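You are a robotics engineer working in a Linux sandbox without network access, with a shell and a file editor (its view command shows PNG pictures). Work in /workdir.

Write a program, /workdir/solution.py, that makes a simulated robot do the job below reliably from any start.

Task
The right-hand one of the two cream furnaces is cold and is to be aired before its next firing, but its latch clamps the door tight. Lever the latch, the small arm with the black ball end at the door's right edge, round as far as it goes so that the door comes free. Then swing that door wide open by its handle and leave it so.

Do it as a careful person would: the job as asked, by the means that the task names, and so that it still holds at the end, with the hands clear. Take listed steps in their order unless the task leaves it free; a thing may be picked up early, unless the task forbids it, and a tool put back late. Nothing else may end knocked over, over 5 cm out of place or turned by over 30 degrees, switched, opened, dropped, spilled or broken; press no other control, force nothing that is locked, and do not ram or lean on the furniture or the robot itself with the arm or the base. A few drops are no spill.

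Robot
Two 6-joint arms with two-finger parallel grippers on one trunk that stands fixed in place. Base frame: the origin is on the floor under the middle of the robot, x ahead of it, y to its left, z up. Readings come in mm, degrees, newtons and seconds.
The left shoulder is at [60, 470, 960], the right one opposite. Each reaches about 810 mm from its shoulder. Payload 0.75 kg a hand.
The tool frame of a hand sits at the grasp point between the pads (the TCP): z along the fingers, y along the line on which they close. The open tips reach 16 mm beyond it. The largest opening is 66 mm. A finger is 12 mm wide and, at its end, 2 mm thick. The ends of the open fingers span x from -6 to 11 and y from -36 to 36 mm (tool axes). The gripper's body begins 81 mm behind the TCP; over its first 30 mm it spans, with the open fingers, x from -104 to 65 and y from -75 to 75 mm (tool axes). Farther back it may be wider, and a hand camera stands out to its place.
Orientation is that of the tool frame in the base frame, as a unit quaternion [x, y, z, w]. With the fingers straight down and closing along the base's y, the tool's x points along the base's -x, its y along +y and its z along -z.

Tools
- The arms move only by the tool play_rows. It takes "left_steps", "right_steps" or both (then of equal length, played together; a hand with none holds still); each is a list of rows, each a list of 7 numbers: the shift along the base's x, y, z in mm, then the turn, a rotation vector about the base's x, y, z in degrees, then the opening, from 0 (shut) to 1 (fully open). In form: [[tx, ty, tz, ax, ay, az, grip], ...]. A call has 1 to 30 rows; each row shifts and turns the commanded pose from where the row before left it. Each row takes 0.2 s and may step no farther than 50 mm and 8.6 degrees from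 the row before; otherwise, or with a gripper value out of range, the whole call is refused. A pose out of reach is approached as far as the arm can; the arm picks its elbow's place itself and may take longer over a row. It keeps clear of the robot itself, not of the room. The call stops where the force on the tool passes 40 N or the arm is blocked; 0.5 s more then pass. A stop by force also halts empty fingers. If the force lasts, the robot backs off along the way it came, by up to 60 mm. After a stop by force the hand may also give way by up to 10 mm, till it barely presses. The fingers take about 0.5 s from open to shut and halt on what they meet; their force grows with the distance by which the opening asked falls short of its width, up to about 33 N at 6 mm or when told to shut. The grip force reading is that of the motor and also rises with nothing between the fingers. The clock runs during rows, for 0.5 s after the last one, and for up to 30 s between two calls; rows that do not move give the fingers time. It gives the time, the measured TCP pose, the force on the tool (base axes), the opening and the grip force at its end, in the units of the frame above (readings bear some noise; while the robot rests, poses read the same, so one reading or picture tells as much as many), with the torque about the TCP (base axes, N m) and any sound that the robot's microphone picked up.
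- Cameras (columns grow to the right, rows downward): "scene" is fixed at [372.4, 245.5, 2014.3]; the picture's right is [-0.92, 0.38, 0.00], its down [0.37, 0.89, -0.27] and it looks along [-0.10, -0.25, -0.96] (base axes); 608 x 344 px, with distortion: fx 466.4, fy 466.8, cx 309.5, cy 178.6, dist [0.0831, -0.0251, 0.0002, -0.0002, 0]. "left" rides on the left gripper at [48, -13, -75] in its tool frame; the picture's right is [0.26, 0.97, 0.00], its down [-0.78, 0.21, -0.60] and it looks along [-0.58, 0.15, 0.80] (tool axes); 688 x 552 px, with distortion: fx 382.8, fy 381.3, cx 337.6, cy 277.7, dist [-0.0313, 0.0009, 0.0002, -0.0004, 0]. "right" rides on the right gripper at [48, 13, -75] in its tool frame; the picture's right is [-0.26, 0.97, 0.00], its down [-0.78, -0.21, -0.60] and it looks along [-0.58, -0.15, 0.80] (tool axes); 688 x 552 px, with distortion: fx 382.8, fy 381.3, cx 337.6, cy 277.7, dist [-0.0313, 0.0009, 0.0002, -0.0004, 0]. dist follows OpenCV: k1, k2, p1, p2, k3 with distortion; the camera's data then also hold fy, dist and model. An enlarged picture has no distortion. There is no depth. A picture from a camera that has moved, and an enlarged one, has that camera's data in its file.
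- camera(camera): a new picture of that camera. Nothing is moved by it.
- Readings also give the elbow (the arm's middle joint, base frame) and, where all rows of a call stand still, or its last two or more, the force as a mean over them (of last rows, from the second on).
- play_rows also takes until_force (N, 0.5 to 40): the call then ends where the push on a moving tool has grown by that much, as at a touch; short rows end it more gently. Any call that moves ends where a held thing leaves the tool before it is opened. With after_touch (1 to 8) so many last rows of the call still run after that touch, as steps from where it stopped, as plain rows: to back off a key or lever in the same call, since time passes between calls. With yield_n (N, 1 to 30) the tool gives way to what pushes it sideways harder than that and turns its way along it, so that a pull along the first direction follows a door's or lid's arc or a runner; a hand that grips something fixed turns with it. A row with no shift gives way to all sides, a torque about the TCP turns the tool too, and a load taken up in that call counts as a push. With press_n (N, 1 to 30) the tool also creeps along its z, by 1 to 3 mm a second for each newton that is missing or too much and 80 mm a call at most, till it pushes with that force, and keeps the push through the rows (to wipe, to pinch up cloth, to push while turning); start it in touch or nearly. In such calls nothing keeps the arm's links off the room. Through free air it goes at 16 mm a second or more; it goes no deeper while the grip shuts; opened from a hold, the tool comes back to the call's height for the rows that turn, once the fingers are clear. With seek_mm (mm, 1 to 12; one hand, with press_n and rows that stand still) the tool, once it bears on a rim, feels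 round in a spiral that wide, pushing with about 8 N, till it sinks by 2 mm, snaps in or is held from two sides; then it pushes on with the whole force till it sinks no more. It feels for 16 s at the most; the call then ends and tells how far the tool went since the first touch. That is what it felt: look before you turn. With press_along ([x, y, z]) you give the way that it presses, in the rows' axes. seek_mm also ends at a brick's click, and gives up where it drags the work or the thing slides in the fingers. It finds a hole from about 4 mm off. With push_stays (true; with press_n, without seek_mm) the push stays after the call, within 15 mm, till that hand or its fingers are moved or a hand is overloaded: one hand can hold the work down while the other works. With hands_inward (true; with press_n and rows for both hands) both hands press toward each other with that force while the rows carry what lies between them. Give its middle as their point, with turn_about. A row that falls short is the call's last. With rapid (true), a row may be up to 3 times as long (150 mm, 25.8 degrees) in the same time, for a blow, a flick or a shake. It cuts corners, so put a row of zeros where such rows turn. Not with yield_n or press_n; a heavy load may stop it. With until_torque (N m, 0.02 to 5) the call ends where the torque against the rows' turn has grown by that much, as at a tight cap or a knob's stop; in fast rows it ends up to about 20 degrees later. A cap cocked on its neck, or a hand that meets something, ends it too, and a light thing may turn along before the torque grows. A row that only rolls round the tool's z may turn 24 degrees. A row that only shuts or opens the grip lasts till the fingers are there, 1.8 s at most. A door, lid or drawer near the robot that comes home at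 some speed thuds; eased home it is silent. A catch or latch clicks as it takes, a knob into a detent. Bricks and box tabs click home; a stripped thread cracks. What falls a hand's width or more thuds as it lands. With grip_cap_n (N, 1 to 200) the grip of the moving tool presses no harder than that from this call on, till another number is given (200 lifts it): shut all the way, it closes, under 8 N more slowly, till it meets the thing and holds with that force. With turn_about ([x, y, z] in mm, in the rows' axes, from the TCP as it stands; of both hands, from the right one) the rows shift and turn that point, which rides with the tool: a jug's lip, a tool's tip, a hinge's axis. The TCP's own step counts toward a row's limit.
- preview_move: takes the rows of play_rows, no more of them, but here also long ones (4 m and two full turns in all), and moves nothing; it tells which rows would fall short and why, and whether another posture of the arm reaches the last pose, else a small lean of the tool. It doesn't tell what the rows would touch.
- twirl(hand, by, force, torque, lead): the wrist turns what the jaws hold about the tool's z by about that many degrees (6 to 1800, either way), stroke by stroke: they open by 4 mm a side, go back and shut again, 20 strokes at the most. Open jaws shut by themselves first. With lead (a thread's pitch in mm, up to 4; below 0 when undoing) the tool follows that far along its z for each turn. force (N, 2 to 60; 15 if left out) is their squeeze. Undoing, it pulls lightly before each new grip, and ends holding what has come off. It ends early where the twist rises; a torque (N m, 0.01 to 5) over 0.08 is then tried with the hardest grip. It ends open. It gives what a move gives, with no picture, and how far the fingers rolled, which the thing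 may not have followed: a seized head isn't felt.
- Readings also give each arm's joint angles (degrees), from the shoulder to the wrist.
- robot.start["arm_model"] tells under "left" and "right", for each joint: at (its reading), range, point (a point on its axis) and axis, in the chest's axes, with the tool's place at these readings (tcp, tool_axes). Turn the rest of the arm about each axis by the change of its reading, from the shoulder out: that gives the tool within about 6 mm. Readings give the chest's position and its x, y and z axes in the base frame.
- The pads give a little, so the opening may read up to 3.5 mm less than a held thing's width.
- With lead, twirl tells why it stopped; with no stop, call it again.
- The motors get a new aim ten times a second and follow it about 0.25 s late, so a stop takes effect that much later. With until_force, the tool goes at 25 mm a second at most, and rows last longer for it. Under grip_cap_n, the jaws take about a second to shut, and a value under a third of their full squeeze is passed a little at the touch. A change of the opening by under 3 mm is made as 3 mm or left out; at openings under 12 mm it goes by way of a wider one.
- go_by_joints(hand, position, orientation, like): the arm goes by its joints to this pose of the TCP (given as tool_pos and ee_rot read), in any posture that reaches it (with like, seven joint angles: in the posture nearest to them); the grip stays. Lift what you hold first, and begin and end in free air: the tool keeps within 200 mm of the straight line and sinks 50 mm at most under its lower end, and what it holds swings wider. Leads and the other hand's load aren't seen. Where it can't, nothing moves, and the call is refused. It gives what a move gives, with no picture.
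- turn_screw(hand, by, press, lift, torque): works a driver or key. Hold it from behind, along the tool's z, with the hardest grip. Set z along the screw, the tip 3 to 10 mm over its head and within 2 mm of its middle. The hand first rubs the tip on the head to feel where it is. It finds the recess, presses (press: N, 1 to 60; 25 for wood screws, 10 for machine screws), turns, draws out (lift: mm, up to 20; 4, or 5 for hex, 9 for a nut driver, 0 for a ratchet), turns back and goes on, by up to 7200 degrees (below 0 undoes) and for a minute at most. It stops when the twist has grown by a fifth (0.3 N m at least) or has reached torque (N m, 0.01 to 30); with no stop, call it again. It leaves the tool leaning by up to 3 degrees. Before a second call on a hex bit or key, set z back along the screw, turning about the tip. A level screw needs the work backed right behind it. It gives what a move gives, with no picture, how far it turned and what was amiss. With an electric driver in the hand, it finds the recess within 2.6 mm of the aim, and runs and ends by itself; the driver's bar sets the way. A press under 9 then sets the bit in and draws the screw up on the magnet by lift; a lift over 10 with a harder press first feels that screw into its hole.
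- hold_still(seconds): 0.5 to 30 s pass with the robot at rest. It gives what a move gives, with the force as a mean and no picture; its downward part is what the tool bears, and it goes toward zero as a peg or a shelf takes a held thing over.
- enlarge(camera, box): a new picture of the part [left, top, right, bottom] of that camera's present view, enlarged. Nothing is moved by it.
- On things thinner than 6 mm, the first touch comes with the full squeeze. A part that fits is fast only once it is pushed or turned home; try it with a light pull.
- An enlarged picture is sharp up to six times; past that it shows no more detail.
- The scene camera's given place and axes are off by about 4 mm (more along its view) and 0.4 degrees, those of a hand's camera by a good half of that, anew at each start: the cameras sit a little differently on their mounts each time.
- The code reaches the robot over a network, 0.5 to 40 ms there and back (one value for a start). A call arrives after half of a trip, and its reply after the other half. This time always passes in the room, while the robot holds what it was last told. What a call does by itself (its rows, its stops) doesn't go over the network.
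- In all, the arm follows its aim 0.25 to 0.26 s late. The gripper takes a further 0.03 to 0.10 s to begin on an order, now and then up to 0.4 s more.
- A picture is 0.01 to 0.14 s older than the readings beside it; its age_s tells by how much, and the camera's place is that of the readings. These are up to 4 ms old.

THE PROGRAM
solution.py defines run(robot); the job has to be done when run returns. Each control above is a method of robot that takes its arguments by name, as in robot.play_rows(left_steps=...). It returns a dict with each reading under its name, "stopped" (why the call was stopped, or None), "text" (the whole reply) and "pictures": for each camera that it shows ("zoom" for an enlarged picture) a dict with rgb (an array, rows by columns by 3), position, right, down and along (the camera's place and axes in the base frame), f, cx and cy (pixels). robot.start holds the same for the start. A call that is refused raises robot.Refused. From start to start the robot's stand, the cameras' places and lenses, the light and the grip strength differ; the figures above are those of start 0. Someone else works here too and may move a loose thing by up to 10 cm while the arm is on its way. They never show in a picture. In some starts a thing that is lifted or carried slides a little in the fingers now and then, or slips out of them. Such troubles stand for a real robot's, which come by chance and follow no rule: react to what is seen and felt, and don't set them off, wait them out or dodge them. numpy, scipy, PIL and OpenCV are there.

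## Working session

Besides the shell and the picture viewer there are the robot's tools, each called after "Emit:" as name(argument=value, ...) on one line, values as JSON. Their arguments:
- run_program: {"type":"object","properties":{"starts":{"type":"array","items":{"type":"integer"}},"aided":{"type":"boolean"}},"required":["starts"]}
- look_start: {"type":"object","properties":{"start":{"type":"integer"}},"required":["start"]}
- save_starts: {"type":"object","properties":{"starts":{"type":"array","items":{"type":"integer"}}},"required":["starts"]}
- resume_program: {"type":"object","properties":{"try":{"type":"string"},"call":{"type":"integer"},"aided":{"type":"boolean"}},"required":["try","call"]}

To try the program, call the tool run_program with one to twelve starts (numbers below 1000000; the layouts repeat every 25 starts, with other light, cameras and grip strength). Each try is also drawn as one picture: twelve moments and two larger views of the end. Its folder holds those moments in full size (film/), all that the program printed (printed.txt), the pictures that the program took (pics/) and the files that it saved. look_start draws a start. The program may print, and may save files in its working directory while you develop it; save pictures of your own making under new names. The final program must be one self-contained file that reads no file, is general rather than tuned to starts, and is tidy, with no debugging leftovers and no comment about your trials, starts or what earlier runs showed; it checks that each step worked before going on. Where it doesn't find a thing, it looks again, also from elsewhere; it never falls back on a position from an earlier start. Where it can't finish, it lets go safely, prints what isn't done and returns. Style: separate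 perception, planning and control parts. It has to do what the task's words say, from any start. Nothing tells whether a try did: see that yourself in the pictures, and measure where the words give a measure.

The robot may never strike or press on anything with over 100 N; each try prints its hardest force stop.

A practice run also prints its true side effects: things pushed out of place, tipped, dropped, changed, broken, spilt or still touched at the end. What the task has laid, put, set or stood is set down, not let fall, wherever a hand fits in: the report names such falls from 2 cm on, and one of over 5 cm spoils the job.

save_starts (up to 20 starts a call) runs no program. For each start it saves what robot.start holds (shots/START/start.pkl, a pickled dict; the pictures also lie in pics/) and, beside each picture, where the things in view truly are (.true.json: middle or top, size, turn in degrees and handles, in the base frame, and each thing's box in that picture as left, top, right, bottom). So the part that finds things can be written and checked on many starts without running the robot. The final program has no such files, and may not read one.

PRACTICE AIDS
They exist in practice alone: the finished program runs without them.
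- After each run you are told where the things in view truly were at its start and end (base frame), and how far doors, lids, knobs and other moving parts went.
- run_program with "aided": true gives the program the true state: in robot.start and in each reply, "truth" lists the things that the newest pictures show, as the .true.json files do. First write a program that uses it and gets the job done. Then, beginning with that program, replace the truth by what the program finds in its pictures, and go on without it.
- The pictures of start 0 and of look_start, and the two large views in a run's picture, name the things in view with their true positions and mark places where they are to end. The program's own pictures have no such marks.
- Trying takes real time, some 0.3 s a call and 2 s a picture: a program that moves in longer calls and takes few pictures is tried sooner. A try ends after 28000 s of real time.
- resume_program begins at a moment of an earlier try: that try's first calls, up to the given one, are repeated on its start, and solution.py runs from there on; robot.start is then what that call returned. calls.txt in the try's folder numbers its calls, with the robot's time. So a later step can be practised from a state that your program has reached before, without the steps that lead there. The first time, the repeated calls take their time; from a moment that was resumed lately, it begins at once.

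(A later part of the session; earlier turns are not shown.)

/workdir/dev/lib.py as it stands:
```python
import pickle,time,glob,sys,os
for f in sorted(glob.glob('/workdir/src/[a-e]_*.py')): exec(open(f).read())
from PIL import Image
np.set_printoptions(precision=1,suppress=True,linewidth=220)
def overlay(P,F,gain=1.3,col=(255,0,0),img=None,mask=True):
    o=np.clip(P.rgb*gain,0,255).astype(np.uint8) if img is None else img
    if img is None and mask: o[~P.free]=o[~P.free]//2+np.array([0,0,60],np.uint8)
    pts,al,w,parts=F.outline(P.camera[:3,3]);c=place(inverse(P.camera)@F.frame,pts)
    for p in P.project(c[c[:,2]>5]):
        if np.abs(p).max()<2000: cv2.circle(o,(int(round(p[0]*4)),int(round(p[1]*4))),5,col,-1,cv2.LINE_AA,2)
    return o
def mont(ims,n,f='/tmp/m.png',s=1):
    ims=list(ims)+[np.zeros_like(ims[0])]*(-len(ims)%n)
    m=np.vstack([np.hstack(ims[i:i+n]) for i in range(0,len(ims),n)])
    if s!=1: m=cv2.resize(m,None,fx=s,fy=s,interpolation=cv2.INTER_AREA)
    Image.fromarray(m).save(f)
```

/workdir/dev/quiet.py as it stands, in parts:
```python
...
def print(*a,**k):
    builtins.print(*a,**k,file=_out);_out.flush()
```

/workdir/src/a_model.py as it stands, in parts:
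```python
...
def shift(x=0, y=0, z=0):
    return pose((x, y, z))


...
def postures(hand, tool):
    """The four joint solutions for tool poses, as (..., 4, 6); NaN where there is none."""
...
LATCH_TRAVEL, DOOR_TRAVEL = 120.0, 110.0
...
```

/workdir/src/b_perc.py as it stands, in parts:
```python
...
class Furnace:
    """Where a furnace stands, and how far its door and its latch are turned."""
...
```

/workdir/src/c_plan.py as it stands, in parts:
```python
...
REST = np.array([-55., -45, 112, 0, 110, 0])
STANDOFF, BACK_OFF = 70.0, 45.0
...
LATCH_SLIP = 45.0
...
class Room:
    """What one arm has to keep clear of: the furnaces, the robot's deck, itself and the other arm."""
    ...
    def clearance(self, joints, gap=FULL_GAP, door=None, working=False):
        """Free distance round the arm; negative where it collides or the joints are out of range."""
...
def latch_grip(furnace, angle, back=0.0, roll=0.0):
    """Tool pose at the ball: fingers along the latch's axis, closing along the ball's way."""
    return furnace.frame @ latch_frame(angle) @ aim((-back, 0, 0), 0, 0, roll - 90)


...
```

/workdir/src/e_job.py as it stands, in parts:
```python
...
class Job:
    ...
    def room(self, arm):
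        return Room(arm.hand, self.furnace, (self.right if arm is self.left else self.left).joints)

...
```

```bash
cd /workdir && cut -c1-230 runs/012_start3/out.txt
```

```text
>> find_furnace
  l  t 1.4 p [ 178.4  470.2 1132.3] lag [-1.8  0.  -0.3] F [4.0, 1.4, 11.5] gap 66.0 q [  0. -44. 112.  -0. 110.   0.] L -0.0 D 0.0 
  l  t 2.6 p [ 163.9  523.3 1131.6] lag [0.1 1.  0.4] F [0.3, -1.8, 4.1] gap 66.0 q [-27. -45. 112.  -0. 110.   0.] L -0.0 D 0.0 
  l  t 3.9 p [ 127.3  564.5 1131.9] lag [-0.4  1.   0.1] F [0.3, 0.0, 5.6] gap 66.0 q [-54. -45. 112.  -0. 110.   0.] L -0.0 D 0.0 
  r  t 5.0 p [ 188.8 -614.9 1172.9] lag [-2.7  3.3  2.7] F [7.5, -5.5, 10.5] gap 66.0 q [-48. -26.  93.   0. 114. -48.] L -0.0 D 0.0 
  r  t 6.0 p [ 138.9 -558.8 1131.6] lag [-1.3  1.8  0.4] F [5.1, -3.6, 9.8] gap 66.0 q [-48. -44. 112.   0. 110. -48.] L -0.0 D 0.0 
  r  t 7.4 p [ 127.9 -566.7 1131.1] lag [-1.   1.2  0.9] F [1.8, -5.8, 8.7] gap 66.0 q [-55. -44. 112.   0. 110.  -0.] L -0.0 D 0.0 
  r  t 9.1 p [ 166.1 -538.7 1140. ] lag [0.2 0.1 6.1] F [0.3, -3.0, -6.2] gap 66.0 q [-27. -45. 111.  -4. 108.   6.] L -0.0 D 0.0 
  r  t 10.3 p [ 193.2 -493.5 1156.8] lag [-0.6 -0.2  6.5] F [2.9, -1.4, -5.6] gap 66.0 q [  2. -46. 108.  -8. 106.  12.] L -0.0 D 0.0 
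  r  t 11.6 p [ 198.7 -437.9 1176.1] lag [-0.1 -0.2  6.6] F [2.6, -1.4, -6.0] gap 66.0 q [ 31. -47. 106. -13. 104.  19.] L -0.0 D 0.0 
  r  t 12.9 p [ 180.5 -380.8 1197.4] lag [-0.7 -1.   6.6] F [1.5, 0.7, -4.9] gap 66.0 q [ 59. -48. 104. -17. 101.  25.] L -0.0 D 0.0 
  r  t 14.4 p [ 239.8 -330.  1109.2] lag [0.2 0.  0.8] F [2.8, 1.3, 3.9] gap 66.0 q [ 84. -19. 125. -60. 110.  27.] L -0.0 D 0.0 
FIT 1 match 0.85 door 0.0 latch 0.0 guess 0.0 0.0 dhandle [-13.5  -9.4   0.3] drot [-2.9  3.  -0.2] at [ 595.7  231.5 1012.9]
  r  t 17.8 p [ 189.7 -269.3 1106. ] lag [ 0.3 -0.7  4. ] F [-3.7, 11.8, 2.4] gap 66.0 q [106. -26. 131. -66. 100.  20.] L -0.0 D 0.0 
FIT 2 match 0.97 door 0.0 latch -0.0 guess 0.0 0.0 dhandle [-21.4 -41.7   3.7] drot [-4.1  1.1 -0.6] at [606.1 757.7 979.4]
FIT 3 match 0.93 door 0.0 latch 0.0 guess 0.0 0.0 dhandle [-17.4 -12.6   0.9] drot [-4.1  1.  -0.9] at [ 602.9  229.4 1016.2]
>> look_around left (0, 1, 2, 3)
  l  t 23.6 p [ 197.6  587.  1118.4] lag [3.5 1.2 3.9] F [-8.1, -2.7, -9.3] gap 66.0 q [-22. -32. 110. -17. 105.   4.] L -0.0 D 0.0 
  l  t 25.0 p [ 305.8  536.8 1109.6] lag [ 3.4 -0.4  5.3] F [-9.4, 1.7, -7.4] gap 66.0 q [ 10. -19. 107. -34. 100.   9.] L -0.0 D 0.0 
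  l  t 26.3 p [ 378.7  385.7 1101.8] lag [ 2.8 -3.3  5.5] F [-9.7, 8.9, -6.0] gap 66.0 q [ 43.  -6. 104. -51.  95.  13.] L -0.0 D 0.0 
  l  t 27.7 p [ 329.8  168.6 1087. ] lag [ 0.2 -4.5  6.1] F [-4.1, 13.9, -2.8] gap 66.0 q [ 76.   7. 101. -69.  90.  18.] L -0.0 D 0.0 
FIT 4 match 0.93 door 0.0 latch 0.0 guess 0.0 0.0 dhandle [-2.9 20.  10.1] drot [ 0.8 -1.3  2.2] at [ 599.3  245.2 1079.3]
  l  t 30.1 p [242.5  71.5 970.4] lag [ 2.1 -4.6  6.4] F [-5.7, 14.4, -3.4] gap 66.0 q [ 75.   8. 100. -27.  60.  13.] L -0.0 D 0.0 
  l  t 31.7 p [ 178.1  -46.6 1008.9] lag [ 2.3 -3.2  9. ] F [-2.9, 9.5, 0.2] gap 66.0 q [74.  9. 99. 16. 30.  7.] L -0.0 D 0.0 
  l  t 33.2 p [ 233.3  -93.5 1093.5] lag [ 3.3 -1.  11.1] F [-6.2, 13.0, 2.6] gap 66.0 q [73. 10. 97. 53.  1.  8.] L -0.0 D 0.0 
  l  t 34.8 p [ 327.5  -35.5 1083.2] lag [ 2.6 -0.2 10. ] F [-4.7, 14.8, -2.9] gap 66.0 q [ 72.  11.  96. 101. -29.  -3.] L -0.0 D 0.0 
FIT 5 match 0.89 door 0.0 latch 0.0 guess 0.0 0.0 dhandle [-3.  -7.9  0.7] drot [-0.6  0.1 -1. ] at [ 600.9  232.6 1062.3]
>> rest left
  l  t 37.1 p [ 469.5  104.6 1178.4] lag [-5.6  6.3 17.7] F [11.5, -10.9, -1.3] gap 66.0 q [ 40.  -1. 100.  75.   6.  -1.] L -0.0 D 0.0 
  l  t 38.5 p [ 475.5  307.5 1197. ] lag [-6.8  2.2 10. ] F [13.8, -2.8, 6.7] gap 66.0 q [  9. -16. 104.  50.  41.  -1.] L -0.0 D 0.0 
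  l  t 39.9 p [ 354.2  504.7 1153.1] lag [-4.7 -0.5  4.2] F [8.7, 2.9, 8.5] gap 66.0 q [-23. -30. 108.  25.  76.  -1.] L -0.0 D 0.0 
  l  t 41.2 p [ 130.   567.3 1131.6] lag [-3.2 -1.8  0.5] F [4.6, 4.2, 8.6] gap 66.0 q [-54. -45. 112.  -1. 111.  -0.] L -0.0 D 0.0 
<< find_furnace [ 600.8  238.6 1063.8] [ 0.   0.  -0.6] 0.0014674551063856866 0.0010651598016034446 {'left': array([-0.1,  0.3,  0.2,  1.1, -1.5,  0.4]), 'right': array([ 0.9, -0.1, -0.2, -1.1, -0.1,  3.6])}
>> free_latch
>> take_ball
  r  t 42.7 p [ 250.1 -199.7 1118. ] lag [1.8 3.5 4.5] F [-2.6, -12.2, -2.4] gap 66.0 q [ 90. -12. 124. -79.  89. -35.] L -0.0 D 0.0 
  r  t 44.1 p [ 342.6 -148.5 1103.5] lag [2.1 2.5 5.5] F [-5.6, -11.6, -0.5] gap 66.0 q [ 75.   3. 116. -92.  78. -90.] L -0.0 D 0.0 
  r  t 45.5 p [ 455.  -133.3 1057. ] lag [2.3 2.3 6.7] F [-9.2, -12.1, 0.8] gap 66.0 q [  59.   17.  108. -106.   66. -146.] L -0.0 D 0.0 
FIT 6 match 0.68 door 0.0 latch 0.0 guess 0.0 0.0 dhandle [3.  2.  6.5] drot [ 0.6 -0.7 -0.1] at [ 603.4  239.7 1074.2]
BALL [ 3.9 14.1 74. ] moved [-0.  -0.4  0.7]
  r  t 48.0 p [ 494.4 -128.2 1063.1] lag [ 4.2 -0.3  7.5] F [-10.7, -11.2, 0.5] gap 66.0 q [  55.   20.  101. -108.   62. -148.] L -0.0 D 0.0 
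BALL [-2.   2.4 36.5] moved [ 0.1  0.5 -0.1]
  r  t 49.4 p [ 528.1 -130.1 1063.5] lag [ 3.4 -0.1  8.7] F [-11.3, -12.3, 1.0] gap 66.0 q [  51.   23.   96. -110.   58. -148.] L -0.0 D 0.0 
BALL [1.1 1.7 1.3] moved [-1.5  1.4  0.1]
  r  t 51.0 p [ 529.  -129.5 1063.3] lag [ 2.5 -0.7  8.9] F [-9.7, -9.2, -0.3] gap 31.6 q [  51.   23.   96. -110.   58. -148.] L 0.0 D 0.0 
  r push10.0 t 52.1 p [ 529.7 -130.1 1065.5] lag [-0.8 -4.9 34.5] F [-2.5, -6.2, -9.1] gap 31.2 q [  51.   23.   96. -110.   59. -138.] L 4.5 D 0.0 
  r push13.0 t 53.0 p [ 530.5 -130.4 1068.5] lag [-0.  -9.1 41.2] F [-4.3, -1.9, -12.9] gap 30.8 q [  51.   23.   96. -110.   59. -128.] L 12.4 D 0.0 
  r push13.0 t 54.0 p [ 531.4 -130.8 1070.1] lag [  1.3 -12.7  41.8] F [-6.1, -1.8, -13.3] gap 30.8 q [  51.   23.   95. -110.   59. -119.] L 16.1 D 0.0 
  r push16.0 t 54.9 p [ 531.8 -131.7 1072.8] lag [  3.1 -17.4  47.4] F [-3.8, 3.7, -16.2] gap 30.4 q [  51.   23.   95. -110.   59. -109.] L 22.4 D 0.0 
  r push16.0 t 55.8 p [ 532.3 -133.8 1076.5] lag [  4.6 -20.1  44.7] F [0.5, 14.9, -14.8] gap 30.4 q [  51.   23.   95. -110.   59.  -99.] L 31.6 D 0.0 
  r push14.5 t 56.7 p [ 532.8 -135.7 1079.2] lag [  6.3 -22.6  39.3] F [-1.4, 15.9, -11.3] gap 30.4 q [  51.   23.   95. -110.   59.  -89.] L 39.0 D 0.0 
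  r push14.5 t 57.7 p [ 533.9 -137.4 1081.5] lag [  7.  -25.9  36.7] F [5.1, 24.4, -10.0] gap 30.0 q [  50.   22.   95. -110.   59.  -79.] L 45.5 D 0.0 
  r push14.5 t 58.7 p [ 534.9 -139.6 1083.2] lag [  8.2 -28.1  34.2] F [0.2, 21.5, -9.2] gap 30.0 q [  50.   22.   95. -110.   58.  -69.] L 52.3 D 0.0 
  r push14.5 t 59.6 p [ 536.5 -141.4 1084.6] lag [  8.6 -30.6  31.5] F [1.5, 22.5, -8.1] gap 29.6 q [  50.   22.   95. -110.   58.  -59.] L 57.5 D 0.0 
  r push17.5 t 61.1 p [ 537.7 -143.4 1085.7] lag [ 11.8 -38.4  33.2] F [-1.5, 26.4, -9.6] gap 29.2 q [  50.   22.   95. -110.   58.  -52.] L 62.1 D 0.0 
  r push17.5 t 61.8 p [ 538.2 -144.5 1086.5] lag [ 13.2 -40.6  30.1] F [-0.1, 25.6, -5.0] gap 29.2 q [  49.   21.   95. -110.   58.  -48.] L 65.8 D 0.0 
  r push20.5 t 62.8 p [ 538.4 -146.  1087.2] lag [ 16.1 -47.9  30.9] F [-2.6, 28.8, -6.6] gap 29.2 q [  49.   21.   96. -110.   58.  -44.] L 68.9 D 0.0 
  r push23.5 t 63.5 p [ 538.1 -147.8 1088.1] lag [ 19.1 -55.4  30.2] F [4.3, 35.0, -6.3] gap 29.2 q [  49.   21.   96. -110.   58.  -40.] L 72.9 D 0.0 
  r push26.5 t 64.4 p [ 538.  -149.8 1089.2] lag [ 21.5 -62.8  27.3] F [-3.7, -6.6, -2.0] gap 29.2 q [  49.   21.   96. -110.   58.  -37.] L 77.4 D 0.0 STOP stopped in row 1 (right hand): the force on the tool passed its limit at 
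  r push28.0 t 65.7 p [ 538.4 -152.  1089.3] lag [ 22.7 -66.7  22.8] F [-4.4, 35.5, -9.4] gap 29.2 q [  49.   20.   96. -110.   58.  -32.] L 82.4 D 0.0 
  r push28.0 t 66.9 p [ 538.1 -154.5 1089.8] lag [ 23.8 -66.4  16.8] F [-1.7, -3.7, -0.7] gap 28.8 q [  49.   20.   97. -110.   58.  -27.] L 87.8 D 0.0 STOP stopped in row 1 (right hand): the force on the tool passed its limit at 
  r push28.0 t 68.5 p [ 538.4 -157.6 1090.2] lag [ 23.4 -65.1   9.6] F [-1.2, -4.7, 1.3] gap 28.8 q [  48.   20.   97. -110.   57.  -20.] L 94.6 D 0.0 STOP stopped in row 4 (right hand): the force on the tool passed its limit at 4
  r push28.0 t 69.9 p [ 538.7 -165.7 1090.2] lag [ 23.5 -58.7   1. ] F [-0.2, 38.0, 1.5] gap 29.2 q [  48.   19.   99. -111.   58.  -12.] L 108.2 D 0.0 
  r push26.5 t 71.2 p [ 538.7 -171.2 1088.3] lag [ 21.2 -50.7 -17.7] F [0.2, -2.2, 0.6] gap 28.8 q [  47.   18.  100. -112.   57.   -1.] L 120.0 D 0.0 STOP stopped in row 2 (right hand): the force on the tool passed its limit at 4
  r push25.0 t 72.5 p [ 538.7 -171.2 1088.1] lag [ 17.7 -45.6 -30.3] F [-1.6, -4.2, -1.0] gap 28.8 q [  47.   18.  101. -113.   56.    9.] L 120.0 D 0.0 STOP stopped in row 3 (right hand): the force on the tool passed its limit at
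  r push28.0 t 73.9 p [ 539.7 -173.5 1088.1] lag [ 18.4 -48.7 -34.6] F [-0.2, 29.8, 18.9] gap 28.8 q [  47.   18.  101. -113.   56.   16.] L 120.0 D 0.0 
  r push28.0 t 74.9 p [ 539.5 -173.7 1088.3] lag [ 18.7 -47.2 -39.7] F [-1.7, -3.7, -0.4] gap 28.8 q [  46.   18.  101. -113.   56.   20.] L 120.0 D 0.0 STOP stopped in row 1 (right hand): the force on the tool passed its limit at
>> release 66.0 70.0
  r push0.0 t 75.6 p [ 539.4 -173.7 1088.3] lag [-0.3 -0.6  7.6] F [-1.1, -4.0, -5.4] gap 28.8 q [  46.   18.  101. -113.   56.   19.] L 120.0 D 0.0 
  r  t 77.1 p [ 539.5 -173.2 1090.2] lag [-0.4 -1.   5.7] F [1.1, 0.4, -2.9] gap 65.6 q [  46.   18.  101. -114.   56.   19.] L 120.0 D 0.0 
  r  t 78.2 p [ 519.1 -172.3 1082.3] lag [-5.1 -2.  11.2] F [12.7, 12.2, -4.0] gap 65.6 q [  49.   16.  104. -112.   59.   19.] L 120.0 D 0.0 
  r  t 79.8 p [ 467.5 -170.9 1091.1] lag [-3.1 -3.5  7. ] F [11.2, 12.3, -2.8] gap 65.6 q [  55.   10.  111. -109.   64.   19.] L 120.0 D 0.0 
>> see_latch
  r  t 80.7 p [ 431.2 -147.2 1063. ] lag [-2.3  0.9  0. ] F [0.9, 1.2, 5.1] gap 65.6 q [  62.   11.  112. -100.   65.   30.] L 120.0 D 0.0 
FIT 7 match 0.91 door 0.0 latch 121.1 guess 0.0 124.2 dhandle [ 1.4  1.4 -2.1] drot [ 0.2  0.3 -0. ] at [ 603.4  241.6 1061.7]
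<< free_latch [ 601.6  240.9 1063.4] [ 0.   0.  -0.3] 0.0009125719260097482 121.10063906508904 {'left': array([-0.4,  0.3,  0.2,  1.1, -1.5,  0.4]), 'right': array([ 0.6, -0. ,  0.1, -1.4, -0.7,  3.6])}
>> pull_door right (array([ 0., 28.]), np.float64(10.0), np.float64(0.0), array([3., 3.]))
>> take_handle right (array([ 0., 28.]), np.float64(10.0), np.float64(0.0), array([3., 3.]))
  r  t 84.8 p [ 429.9 -146.5 1063. ] lag [-1.   0.2  1.2] F [1.5, 0.5, 5.5] gap 65.6 q [  62.   11.  112. -100.   65.   30.] L 120.0 D 0.0 
  r  t 86.5 p [430.1 -80.3 983.4] lag [0.1 4.8 6.4] F [-5.1, -14.6, 2.1] gap 65.6 q [ 63.  22. 105. -94.  54.  92.] L 120.0 D 0.0 
  r  t 87.6 p [473.5 -98.2 990.6] lag [3.3 1.1 8.9] F [-8.0, -12.4, 3.0] gap 65.6 q [  58.   25.  101. -100.   57.  122.] L 120.0 D 0.0 
FIT 8 match 0.76 door 0.5 latch 121.1 guess 0.0 121.1 dhandle [-2.8  2.8  3.2] drot [ 0.4  1.3 -0.3] at [ 605.1  242.3 1067.4]
  r  t 90.0 p [ 509.9  -91.1 1000.7] lag [2.5 0.6 6.7] F [-11.7, -12.9, 2.3] gap 65.6 q [ 55.  29.  93. -99.  55. 119.] L 120.0 D 0.0 
FIT 9 match 0.64 door 0.7 latch 121.1 guess 0.5 121.1 dhandle [-2.4  1.4 -2.5] drot [-0.1  0.1 -0.7] at [ 608.2  243.7 1064.8]
FIT 10 match 0.64 door 0.7 latch 121.1 guess 0.5 121.1 dhandle [-2.9  1.5 -2.6] drot [-0.1  0.2 -0.6] at [ 607.5  243.8 1064.5]
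>> release 22.0 45.0
>> rest right
  r  t 94.6 p [ 440.5 -159.6  971.9] lag [-1.9 -1.7 18. ] F [10.2, 12.9, -5.7] gap 65.6 q [ 59.  18. 107. -79.  61. 112.] L 120.0 D 0.0 
  r  t 95.9 p [ 470.5 -414.3 1028.5] lag [-3.  -4.4 13.1] F [13.3, 8.4, -1.9] gap 65.6 q [ 31.   4. 108. -59.  73.  84.] L 120.0 D 0.0 
  r  t 97.2 p [ 358.1 -584.6 1073.1] lag [-5.2 -2.1  7.5] F [14.0, 0.7, 2.9] gap 65.6 q [  2. -12. 109. -39.  86.  55.] L 120.0 D 0.0 
  r  t 98.5 p [ 217.1 -622.2 1103.3] lag [-4.5  0.8  4. ] F [9.5, -4.0, 5.7] gap 65.6 q [-26. -28. 111. -19.  98.  26.] L 120.0 D 0.0 
  r  t 99.7 p [ 129.3 -568.8 1130.6] lag [-2.3  3.3  1.5] F [6.8, -6.0, 8.4] gap 65.6 q [-55. -44. 112.   1. 110.  -3.] L 120.0 D 0.0 
  r  t 101.1 p [ 129.2 -568.5 1130.6] lag [-2.2  3.   1.5] F [6.5, -5.1, 8.4] gap 65.6 q [-55. -44. 112.   1. 110.  -3.] L 120.0 D 0.0 
<< pull_door [ 601.9  241.9 1065. ] [ 0.   0.  -0.3] 0.5171392194040104 121.10061673450923 {'left': array([-0.4,  0.1,  0.3,  1.1, -1.4,  0.3]), 'right': array([ 0.5,  0.1, -0.1, -1.5, -0.6,  3.4])}
>> pull_door right (array([ 0.5, 28.5]), np.float64(10.0), np.float64(0.0), array([3., 3.]))
>> take_handle right (array([ 0.5, 28.5]), np.float64(10.0), np.float64(0.0), array([3., 3.]))
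  r  t 104.1 p [ 129.2 -568.5 1130.6] lag [-2.2  3.   1.5] F [8.0, -4.3, 7.0] gap 65.6 q [-55. -44. 112.   1. 110.  -3.] L 120.0 D 0.0 
  r  t 106.0 p [ 203.6 -626.4 1101.2] lag [ 3.6 -2.1  3.1] F [-6.9, 3.6, -5.4] gap 65.6 q [-28. -28. 111. -20. 100.  26.] L 120.0 D 0.0 
  r  t 107.3 p [ 338.6 -608.1 1072.7] lag [ 5.1 -0.3  4.1] F [-12.3, 1.4, -4.4] gap 65.6 q [ -1. -11. 110. -41.  90.  56.] L 120.0 D 0.0 
  r  t 108.5 p [ 467.  -464.9 1031.7] lag [4.2 3.4 4.9] F [-12.6, -4.7, -0.8] gap 65.6 q [ 26.   6. 108. -62.  79.  86.] L 120.0 D 0.0 
  r  t 109.7 p [ 477.9 -217.1  958.5] lag [1.8 5.8 5.5] F [-8.3, -10.7, 2.9] gap 65.6 q [ 53.  23. 106. -84.  68. 115.] L 120.0 D 0.0 
  r  t 110.8 p [ 473.5 -100.4  993.2] lag [0.7 5.5 7.9] F [-8.1, -12.3, 2.8] gap 65.6 q [ 59.  25. 101. -99.  58. 121.] L 120.0 D 0.0 
FIT 11 match 0.80 door 0.3 latch 121.1 guess 0.5 121.1 dhandle [0.4 2.2 2.5] drot [0.4 1.3 0.5] at [ 600.2  244.3 1068.4]
  r  t 113.2 p [507.4 -89.4 998.6] lag [2.8 3.1 8.4] F [-11.3, -12.1, 2.2] gap 65.6 q [  55.   28.   95. -100.   53.  120.] L 120.0 D 0.0 
  r  t 113.9 p [ 509.2  -89.1 1000.2] lag [2.9 1.  7.3] F [-9.9, -11.6, 1.9] gap 65.6 q [  55.   28.   94. -100.   53.  119.] L 120.0 D 0.0 
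FIT 12 match 0.67 door 0.7 latch 121.1 guess 0.3 121.1 dhandle [-3.2  1.2 -2.9] drot [-0.1 -0.1 -1.2] at [ 607.2  243.9 1065.6]
  r  t 116.5 p [ 510.4  -88.9 1002.5] lag [2.5 1.2 7. ] F [-9.2, -13.7, 2.4] gap 31.6 q [ 55.  28.  94. -99.  53. 118.] L 120.0 D 0.0 
  r  t 117.2 p [517.4 -87.9 994.5] lag [2.3 0.2 8.9] F [-8.8, -14.0, 1.4] gap 31.6 q [ 55.  30.  92. -98.  54. 118.] L 120.0 D 0.0 
  r  t 117.9 p [518.  -88.5 994.8] lag [ 1.5 -0.1 10.1] F [-7.7, -10.7, 1.9] gap 31.6 q [ 55.  30.  92. -98.  54. 118.] L 120.0 D 0.0 
  r  t 119.0 p [541.3 -91.9 991.4] lag [ 1.9  3.4 10.3] F [-12.5, -12.7, 1.5] gap 31.6 q [ 52.  33.  88. -98.  52. 117.] L 120.0 D 0.0 
  r  t 119.8 p [543.1 -89.5 993. ] lag [0.3 3.7 9. ] F [-10.6, -14.6, 2.2] gap 31.6 q [ 52.  33.  87. -98.  52. 116.] L 120.0 D 0.0 
  r  t 120.5 p [542.5 -88.5 993. ] lag [-0.3  3.5  7.8] F [-2.4, -3.2, 3.8] gap 31.6 q [ 52.  33.  87. -98.  52. 116.] L 120.0 D 0.0 
  r  t 122.0 p [544.3 -92.3 992.6] lag [-2.   7.3  8.3] F [-5.2, -5.5, 4.9] gap 8.0 q [ 52.  33.  87. -98.  53. 116.] L 120.0 D -0.0 
  r push3.0 t 122.9 p [541.5 -92.7 993.1] lag [-12.6   8.2   7.1] F [27.0, 13.8, 2.8] gap 8.0 q [ 53.  33.  87. -98.  54. 117.] L 120.0 D 0.1 
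  r push6.3 t 123.8 p [537.2 -92.5 992.6] lag [-15.7  13.3   7.3] F [28.4, 12.2, 1.7] gap 8.0 q [ 53.  33.  88. -98.  55. 117.] L 120.0 D 0.2 
  r push9.1 t 124.8 p [526.4 -90.  992. ] lag [-13.2  15.6   7.7] F [10.3, 3.7, 3.7] gap 8.0 q [ 55.  33.  88. -96.  57. 116.] L 120.0 D 1.9 
  r push9.4 t 126.1 p [497.2 -82.1 992. ] lag [-7.2 14.3  7.7] F [-8.9, -23.1, 2.5] gap 8.0 q [ 59.  33.  88. -91.  63. 115.] L 120.0 D 7.0 
  r push7.4 t 127.4 p [467.2 -70.8 991.9] lag [-3.7  9.6  8.2] F [-8.6, -23.0, 1.3] gap 8.0 q [ 63.  34.  84. -86.  71. 113.] L 120.0 D 12.3 
  r push5.0 t 128.7 p [440.4 -58.2 991.7] lag [-2.9  6.3  8.7] F [-7.1, -21.7, 1.1] gap 8.0 q [ 67.  38.  78. -81.  80. 111.] L 120.0 D 17.3 
  r push3.6 t 130.1 p [415.5 -43.7 991.6] lag [-1.8  3.5  9.1] F [-4.8, -21.3, 0.3] gap 8.0 q [ 70.  42.  70. -77.  88. 109.] L 120.0 D 22.1 
  r push2.4 t 131.4 p [393.  -27.6 991.5] lag [-1.3  1.6  9.5] F [-4.8, -22.2, 0.9] gap 8.0 q [ 73.  48.  60. -75.  96. 106.] L 120.0 D 26.7 
>> release 22.0 45.0
  r push0.0 t 132.1 p [392.5 -27.1 991.5] lag [ 0.8 -0.5  6.3] F [1.0, 1.6, 2.3] gap 8.0 q [ 73.  48.  60. -75.  96. 105.] L 120.0 D 26.8 
  r  t 133.6 p [392.4 -27.9 988.3] lag [0.9 0.3 9.4] F [-4.1, -14.6, 1.8] gap 21.6 q [ 73.  48.  60. -75.  96. 106.] L 120.0 D 26.8 
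  r  t 134.8 p [371.1 -19.1 997.5] lag [-0.1  2.5  8.1] F [-3.7, -24.0, 0.7] gap 21.6 q [ 76.  48.  58. -75.  98. 105.] L 120.0 D 26.8 
  r  t 135.9 p [ 353.1   -7.  1000.2] lag [-0.8  0.9  7.9] F [-3.9, -26.2, 0.7] gap 21.6 q [ 78.  50.  53. -74. 101. 103.] L 120.0 D 26.8 
>> rest right
  r  t 138.4 p [309.3 -66.2 978.3] lag [-2.4 -2.7 20.6] F [5.5, 21.7, -4.1] gap 21.6 q [ 78.  38.  72. -57. 102.  98.] L 120.0 D 26.8 
  r  t 139.8 p [ 421.7 -292.8 1037.6] lag [-2.6 -4.6 14.9] F [13.8, 13.8, -0.2] gap 21.6 q [ 45.  19.  82. -42. 104.  72.] L 120.0 D 26.8 
  r  t 141.1 p [ 371.7 -498.8 1094.7] lag [-6.3 -2.6  8.7] F [15.1, 3.8, 3.6] gap 21.6 q [ 12.  -2.  92. -27. 106.  47.] L 120.0 D 26.8 
  r  t 142.5 p [ 237.5 -590.3 1125.5] lag [-5.4  0.8  4.2] F [10.6, -4.0, 7.3] gap 21.6 q [-22. -23. 102. -13. 108.  22.] L 120.0 D 26.8 
  r  t 143.8 p [ 128.6 -568.5 1131.3] lag [-1.6  3.   0.7] F [5.9, -5.1, 7.2] gap 21.6 q [-55. -44. 112.   2. 110.  -3.] L 120.0 D 26.8 
  r  t 145.4 p [ 127.7 -567.5 1130.9] lag [-0.8  2.   1.1] F [1.4, -8.8, 8.2] gap 66.0 q [-55. -45. 112.   2. 110.  -3.] L 120.0 D 26.8 
<< pull_door [ 602.5  243.4 1067.8] [ 0.   0.  -0.3] 28.40234187742537 121.1012602843083 {'left': array([-0.6, -0.1,  0.2,  1.1, -1.4,  0.1]), 'right': array([ 0.4,  0.1, -0.4, -1.8, -0.5,  3.1])}
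>> pull_door left (array([ 28.4, 110. ]), np.float64(10.0), np.float64(0.0), array([-3., 33.]))
>> take_handle left (array([ 28.4, 110. ]), np.float64(10.0), np.float64(0.0), array([-3., 33.]))
  l  t 152.0 p [ 127.2  566.4 1131.9] lag [-1.8 -1.6  0.7] F [-2.1, 0.4, -4.4] gap 66.0 q [-55. -45. 112.  -1. 111.  -0.] L 120.0 D 26.8 
  l  t 153.9 p [ 280.3  542.4 1091.5] lag [ 2.2 -1.1 -1. ] F [0.5, 0.8, 8.5] gap 66.0 q [-27. -34. 116.  10.  84. -12.] L 120.0 D 26.8 
  l  t 155.1 p [ 384.7  406.1 1048.3] lag [ 0.7 -2.5 -0.7] F [1.8, 1.7, 7.4] gap 66.0 q [  1. -22. 121.  21.  58. -25.] L 120.0 D 26.8 
  l  t 156.4 p [387.1 234.5 997.4] lag [-0.3 -1.9 -0.3] F [1.7, -0.8, 7.6] gap 66.0 q [ 29. -11. 125.  32.  30. -38.] L 120.0 D 26.8 
  l  t 157.8 p [ 396.4   98.5 1002. ] lag [ 2.4 -4.1  9. ] F [-7.7, 10.0, 0.7] gap 66.0 q [ 51.   3. 120.  46.  -7. -40.] L 120.0 D 26.8 
  l  t 159.3 p [335.2  15.2 995.2] lag [ 0.4 -3.5  8.8] F [-2.6, 15.2, 1.0] gap 66.0 q [ 73.  16. 114.  61. -45. -44.] L 120.0 D 26.8 
FIT 13 match 0.78 door 27.2 latch 121.1 guess 28.4 121.1 dhandle [ 6.6 -6.7 -2.2] drot [-0.3 -0.4  0. ] at [ 602.4  241.8 1065.5]
  l  t 161.7 p [368.9 -13.1 993.7] lag [ 2.6 -3.7 10.4] F [-6.7, 14.3, 2.8] gap 66.0 q [ 71.  23. 105.  60. -45. -44.] L 120.0 D 26.8 
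FIT 14 match 0.75 door 27.2 latch 121.1 guess 27.2 121.1 dhandle [ 0.5 -0.6  1.7] drot [ 0.1  0.4 -0.2] at [ 604.6  240.3 1066.1]
  l  t 164.1 p [369.3 -13.5 993.2] lag [ 2.2 -3.3 10.9] F [-5.8, 13.1, 0.7] gap 32.0 q [ 71.  23. 105.  61. -45. -44.] L 120.0 D 26.8 
  l  t 165.0 p [379.9 -19.6 996. ] lag [ 2.5 -2.9 10.4] F [-6.8, 15.1, 1.8] gap 32.0 q [ 69.  24. 102.  61. -42. -46.] L 120.0 D 26.8 
  l  t 166.1 p [401.5 -31.3 991.8] lag [ 2.3 -3.3  9.9] F [-8.3, 15.1, 1.9] gap 32.0 q [ 67.  28.  97.  60. -40. -46.] L 120.0 D 26.8 
  l  t 167.7 p [402.1 -31.9 992. ] lag [ 1.7 -2.7  9.7] F [-7.9, 16.2, 1.7] gap 4.8 q [ 67.  28.  97.  60. -40. -47.] L 120.0 D 26.8 
  l push3.0 t 169.0 p [386.4 -20.  991.8] lag [-4.8  1.7  7.5] F [6.9, -14.2, 1.7] gap 4.8 q [ 67.  24. 104.  52. -40. -40.] L 120.0 D 30.1 
  l push7.0 t 170.1 p [369.7  -5.7 991.8] lag [-5.3 -0.1  5.8] F [8.0, -11.9, 3.0] gap 4.8 q [ 67.  20. 110.  46. -39. -34.] L 120.0 D 33.8 
  l push10.4 t 171.2 p [352.9  10.3 991.8] lag [-5.1 -0.3  4.1] F [5.9, -11.6, 0.7] gap 4.8 q [ 67.  16. 117.  38. -39. -28.] L 120.0 D 37.7 
  l push12.0 t 172.6 p [338.4  26.5 991.5] lag [-5.5  1.7  3.2] F [5.7, -11.1, 1.7] gap 4.8 q [ 66.  13. 123.  30. -38. -22.] L 120.0 D 41.4 
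  l push16.0 t 173.7 p [324.5  44.6 991.4] lag [-4.9  2.3  1.1] F [6.2, -12.2, 1.6] gap 4.8 q [ 64.   9. 128.  21. -39. -15.] L 120.0 D 45.2 
  l push19.1 t 175.0 p [310.8  64.5 991.2] lag [-2.7  3.4 -0.7] F [4.8, -11.8, 3.5] gap 4.8 q [ 63.   5. 134.  13. -39.  -9.] L 120.0 D 49.3 
  l push19.2 t 176.3 p [298.4  85.9 991. ] lag [-0.9  4.1 -1.1] F [6.3, -12.1, 4.9] gap 4.8 q [ 60.   2. 140.   2. -40.  -2.] L 120.0 D 53.5 
  l push18.2 t 177.7 p [287.8 107.9 990.6] lag [ 0.2  4.9 -0.9] F [4.7, -11.7, -0.5] gap 4.8 q [ 55.  -2. 144. -11. -42.   6.] L 120.0 D 57.6 
  l push18.0 t 179.0 p [278.7 130.5 990.2] lag [ 1.5  5.6 -0.7] F [4.1, -11.5, 4.9] gap 4.8 q [ 50.  -5. 148. -23. -44.  13.] L 120.0 D 61.7 
  l push18.0 t 180.3 p [271.2 154.9 989.8] lag [ 2.4  4.4 -0.4] F [4.2, -11.6, 3.0] gap 4.8 q [ 43.  -8. 152. -37. -47.  21.] L 120.0 D 66.0 
  l push15.9 t 181.7 p [265.2 178.9 989.5] lag [3.5 4.6 0.9] F [5.3, -12.3, -0.2] gap 4.8 q [ 36. -10. 154. -50. -52.  27.] L 120.0 D 70.1 
  l push15.3 t 183.1 p [261.5 204.3 989.2] lag [3.8 3.6 1.4] F [4.2, -10.8, 0.6] gap 4.8 q [ 29. -14. 158. -56. -54.  30.] L 120.0 D 74.6 
  l push13.3 t 184.4 p [259.4 229.8 988.5] lag [4.8 3.  2.8] F [3.7, -8.8, 0.5] gap 4.8 q [ 21. -17. 160. -65. -58.  33.] L 120.0 D 79.0 
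  l push11.4 t 185.7 p [259.5 254.3 988.5] lag [4.9 3.7 3.5] F [5.6, -7.4, 0.2] gap 4.8 q [ 12. -18. 161. -74. -63.  36.] L 120.0 D 83.1 
  l push11.4 t 187.0 p [261.3 280.6 988.2] lag [5.7 2.  3.9] F [-12.0, -5.7, -0.6] gap 4.8 q [  1. -17. 160. -85. -71.  37.] L 120.0 D 87.6 
  l push8.6 t 188.3 p [265.4 306.4 987.9] lag [4.6 1.7 4.3] F [-8.9, -6.1, 0.2] gap 4.8 q [ -9. -14. 158. -95. -78.  37.] L 120.0 D 92.1 
  l push6.5 t 189.7 p [271.3 332.3 987.7] lag [3.8 0.8 4.5] F [-6.4, -8.4, -0.1] gap 4.8 q [ -17.  -12.  155. -101.  -83.   36.] L 120.0 D 96.7 
  l push4.2 t 191.0 p [279.3 356.3 987.8] lag [2.3 1.5 4.2] F [-2.4, -11.0, 0.6] gap 4.8 q [ -24.   -9.  152. -106.  -86.   35.] L 120.0 D 100.9 
  l push3.5 t 192.3 p [288.2 378.6 987.9] lag [2.7 2.5 4. ] F [-2.6, -11.8, -1.0] gap 4.4 q [ -28.   -5.  149. -109.  -89.   34.] L 120.0 D 105.0 
  l push3.9 t 193.2 p [292.  386.4 988. ] lag [2.5 2.2 3.9] F [-2.9, -12.5, 0.4] gap 4.4 q [ -30.   -4.  148. -110.  -90.   34.] L 120.0 D 106.5 
  l push3.7 t 194.1 p [295.7 394.2 988. ] lag [2.8 2.4 3.8] F [-3.8, -12.5, -0.5] gap 4.4 q [ -31.   -3.  146. -112.  -91.   34.] L 120.0 D 108.0 
  l push3.8 t 195.1 p [299.6 401.3 988. ] lag [2.9 3.2 3.9] F [-4.0, -12.4, 0.2] gap 4.4 q [ -32.   -2.  145. -112.  -92.   34.] L 120.0 D 109.3 
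  l push4.3 t 196.0 p [301.5 404.8 988. ] lag [5.5 7.2 3.9] F [-7.7, -21.3, 0.5] gap 4.4 q [ -32.   -1.  143. -113.  -93.   34.] L 120.0 D 110.0 
  l push7.7 t 196.7 p [301.5 405.2 987.8] lag [ 9.5 12.6  4.1] F [-13.5, -31.0, -0.6] gap 4.8 q [ -32.    0.  143. -114.  -93.   34.] L 120.0 D 110.0 
  l push11.7 t 197.4 p [301.5 406.2 987.5] lag [11.9 14.7  4.5] F [-14.4, -34.9, 0.2] gap 4.8 q [ -32.    0.  142. -114.  -94.   34.] L 120.0 D 110.0 
>> release 22.0 45.0
  l push0.0 t 198.3 p [301.4 405.4 988. ] lag [0.4 0.8 1.5] F [5.8, -4.0, 4.1] gap 4.8 q [ -32.    0.  142. -114.  -94.   34.] L 120.0 D 110.0 
  l  t 200.3 p [301.3 405.4 988. ] lag [0.5 0.8 1.5] F [-1.5, -0.6, 1.9] gap 21.6 q [ -32.    0.  142. -114.  -94.   34.] L 120.0 D 110.0 
  l  t 201.4 p [293.9 426.6 991.5] lag [3.3 3.6 2. ] F [-8.2, -9.0, 0.9] gap 21.6 q [ -37.    0.  141. -118.  -97.   34.] L 120.0 D 110.0 
  l  t 202.5 p [294.1 449.  995.5] lag [2.1 3.6 1.8] F [-7.7, -10.7, 1.2] gap 21.6 q [ -41.    2.  138. -121. -100.   34.] L 120.0 D 110.0 
>> rest left
  l  t 204.1 p [ 419.   578.1 1002.4] lag [ 2.6  4.1 14.5] F [-1.8, -0.6, -8.5] gap 21.6 q [-43.  -6. 133. -98. -58.  28.] L 120.0 D 110.0 
  l  t 205.6 p [ 399.7  748.3 1086.8] lag [-1.3  1.4 18.9] F [-2.0, 0.5, -5.2] gap 21.6 q [-46. -15. 128. -74. -16.  21.] L 120.0 D 110.0 
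  l  t 207.2 p [ 268.9  810.8 1128.9] lag [-2.8 -1.4 16.4] F [-0.7, -0.8, -8.9] gap 21.6 q [-49. -25. 123. -50.  27.  15.] L 120.0 D 110.0 
  l  t 208.7 p [ 168.1  730.4 1115.2] lag [-2.1 -1.  10.7] F [2.6, -0.1, -9.4] gap 21.6 q [-51. -34. 118. -25.  69.   7.] L 120.0 D 110.0 
  l  t 210.2 p [ 127.2  567.5 1126.3] lag [-0.3 -2.   5.6] F [2.3, -0.5, -9.9] gap 21.6 q [-54. -44. 113.  -1. 111.  -0.] L 120.0 D 110.0 
  l  t 212.6 p [ 126.7  567.4 1126.7] lag [ 0.2 -1.9  5.2] F [3.7, -0.4, 1.2] gap 66.0 q [-55. -44. 112.  -1. 111.  -0.] L 120.0 D 110.0 
<< pull_door [ 602.5  243.4 1067.8] [ 0.   0.  -0.3] 109.2907544471243 121.1012602843083 {'left': array([-0.6, -0.1,  0.2,  1.1, -1.4,  0.1]), 'right': array([ 0.4,  0.1, -0.4, -1.8, -0.5,  3.1])}
>> look_around right (1, 2)
  r  t 214.3 p [ 333.1 -518.3 1165.7] lag [3.9 1.5 5.5] F [-8.5, 2.3, -8.2] gap 66.0 q [-27. -30. 104.  25.  82.  -8.] L 120.0 D 110.0 
  r  t 215.6 p [ 461.7 -333.4 1231.5] lag [1.6 2.8 7.9] F [-11.2, -2.0, -8.3] gap 66.0 q [  2. -16.  96.  48.  54. -11.] L 120.0 D 110.0 
  r  t 216.8 p [ 472.5 -119.4 1269.4] lag [-0.8  1.4  9.7] F [-12.3, -8.7, -5.7] gap 66.0 q [ 31.  -1.  87.  72.  26. -15.] L 120.0 D 110.0 
  r  t 218.1 p [ 374.2   72.3 1224.1] lag [-1.3  0.5  9.9] F [-6.4, -12.9, 3.3] gap 66.0 q [ 61.  13.  79.  94.  -3. -18.] L 120.0 D 110.0 
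  r  t 219.4 p [ 151.   182.6 1087.7] lag [-1.   1.  10.1] F [1.1, -20.6, -4.2] gap 66.0 q [ 90.  28.  70. 119. -32. -24.] L 120.0 D 110.0 
FIT 15 match 0.81 door 109.2 latch 121.1 guess 109.3 121.1 dhandle [-4.2 -1.4  2.1] drot [ 0.2 -0.4  0.5] at [ 599.4  244.7 1071.4]
>> rest right
  r  t 221.5 p [ 377.6   82.9 1197.8] lag [ -4.5 -10.2  28.1] F [7.2, 17.0, -5.0] gap 66.0 q [ 61.  16.  78.  98.  -4. -22.] L 120.0 D 110.0 
  r  t 222.7 p [ 480.6 -111.2 1253.9] lag [-9.5 -7.4 19.6] F [14.5, 9.6, 3.2] gap 66.0 q [ 32.   1.  87.  73.  25. -16.] L 120.0 D 110.0 
  r  t 224.0 p [ 470.  -328.6 1225.8] lag [-8.7 -2.6 11. ] F [14.3, 1.0, 6.4] gap 66.0 q [  3. -14.  95.  49.  54. -12.] L 120.0 D 110.0 
  r  t 225.3 p [ 340.4 -516.3 1167.1] lag [-5.6  0.2  4.3] F [10.5, -3.3, 7.2] gap 66.0 q [-26. -29. 104.  25.  82.  -7.] L 120.0 D 110.0 
  r  t 226.6 p [ 130.5 -568.1 1130.9] lag [-3.5  2.6  1.1] F [7.0, -4.8, 7.2] gap 66.0 q [-55. -44. 112.   2. 110.  -3.] L 120.0 D 110.0 
```

View /workdir/runs/012_start3/film.png

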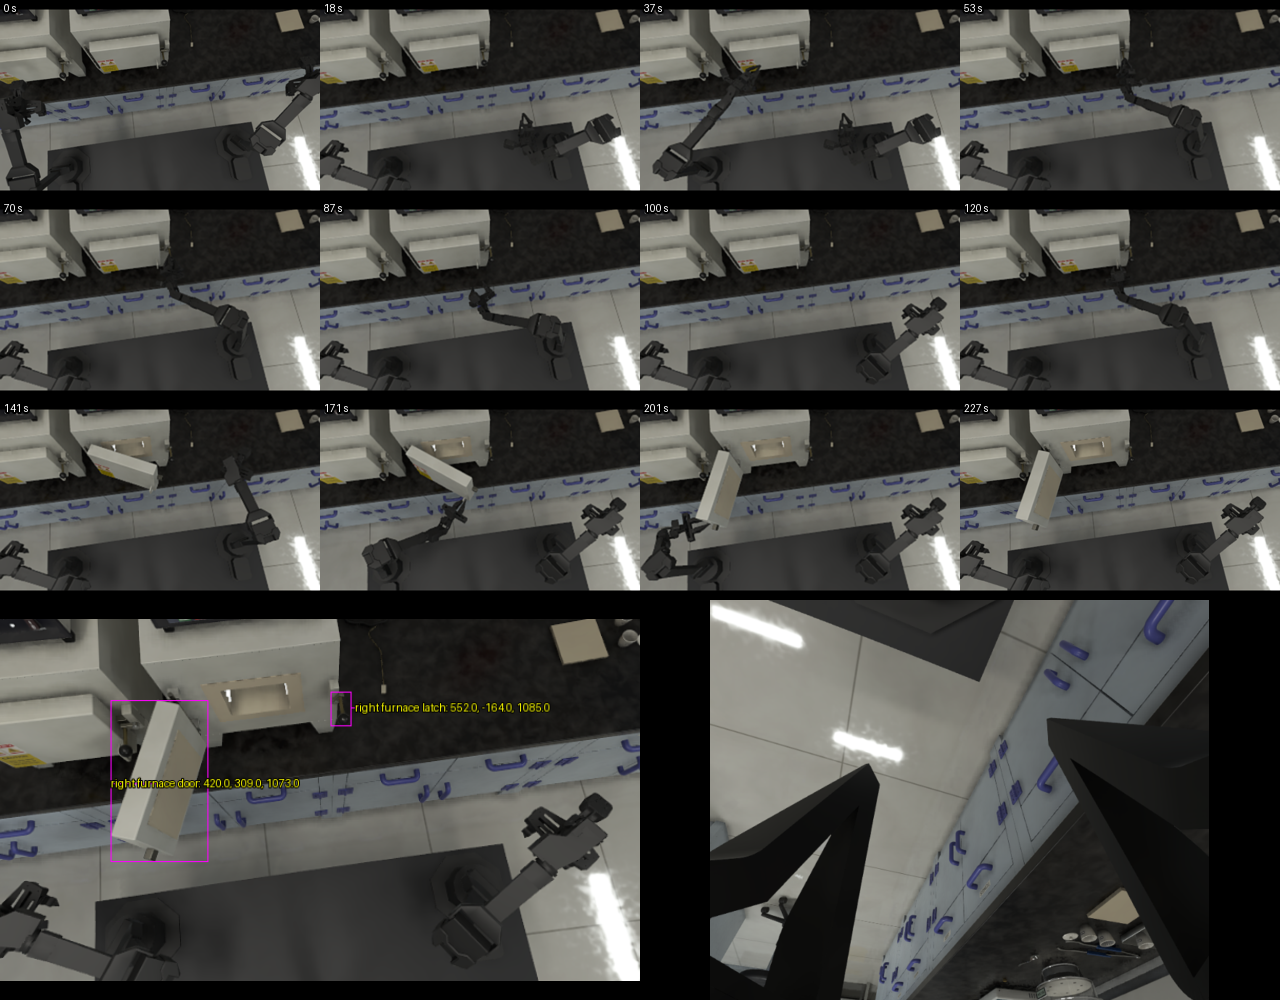

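```bash
cd /workdir && cat > dev/fits.py <<'E'
import sys,glob,cv2,numpy as np
d=sys.argv[1];ns=sys.argv[2:]
fs=[f'{d}/fit{int(n):02d}.jpg' for n in ns] if ns else sorted(glob.glob(d+'/fit*.jpg'))
ims=[cv2.imread(f) for f in fs];n=3 if len(ims)<=6 else 4
ims+=[np.zeros_like(ims[0])]*(-len(ims)%n)
m=np.vstack([np.hstack(ims[i:i+n]) for i in range(0,len(ims),n)])
s=min(1,1800/m.shape[1]);cv2.imwrite('/tmp/m.png',cv2.resize(m,None,fx=s,fy=s,interpolation=cv2.INTER_AREA))
E
python3 dev/fits.py runs/012_start3 6 8 9 13 14 15; cat > /tmp/t5.py <<'E'
exec(open('/workdir/dev/lib.py').read())
F=Furnace(shift(596,245,1066));room=Room('right',F,REST)
turns = np.linspace(0, LATCH_TRAVEL, 13);roll=0
tools = [latch_grip(room.furnace, 0, back, roll) for back in (STANDOFF, STANDOFF / 2)]
tools += [latch_grip(room.furnace, a, 0, roll + slip) for a, slip in zip(turns, np.linspace(0, LATCH_SLIP, 13))]
p=postures('right',np.array(tools));print(p[:,1],room.clearance(p,40,working=True)[:,1])
E
python3 /tmp/t5.py
```

```text
[[  60.3   17.   106.1   72.7  -65.4 -143.2]
 [  56.1   19.9  101.4   70.8  -61.5 -143.8]
 [  52.3   23.2   95.9   69.3  -57.7 -144.8]
 [  52.2   22.8   95.7   69.7  -57.4 -131.8]
 [  52.1   22.2   95.6   70.   -57.1 -118.7]
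 [  52.    21.6   95.8   70.3  -56.8 -105.5]
 [  51.7   20.9   96.    70.4  -56.5  -92.1]
 [  51.5   20.2   96.5   70.4  -56.2  -78.6]
 [  51.1   19.4   97.1   70.2  -55.8  -64.9]
 [  50.8   18.7   97.8   70.   -55.5  -51. ]
 [  50.4   18.    98.6   69.7  -55.2  -37. ]
 [  50.    17.4   99.5   69.2  -55.   -22.8]
 [  49.5   16.8  100.5   68.7  -54.8   -8.4]
 [  49.1   16.3  101.4   68.   -54.6    6.1]
 [  48.7   16.   102.4   67.4  -54.5   20.7]] [62.  27.   2.  -0.4  1.9  3.   2.8  1.4 -0.9 -0.6  2.4  4.3  5.1  4.5  4. ]
```

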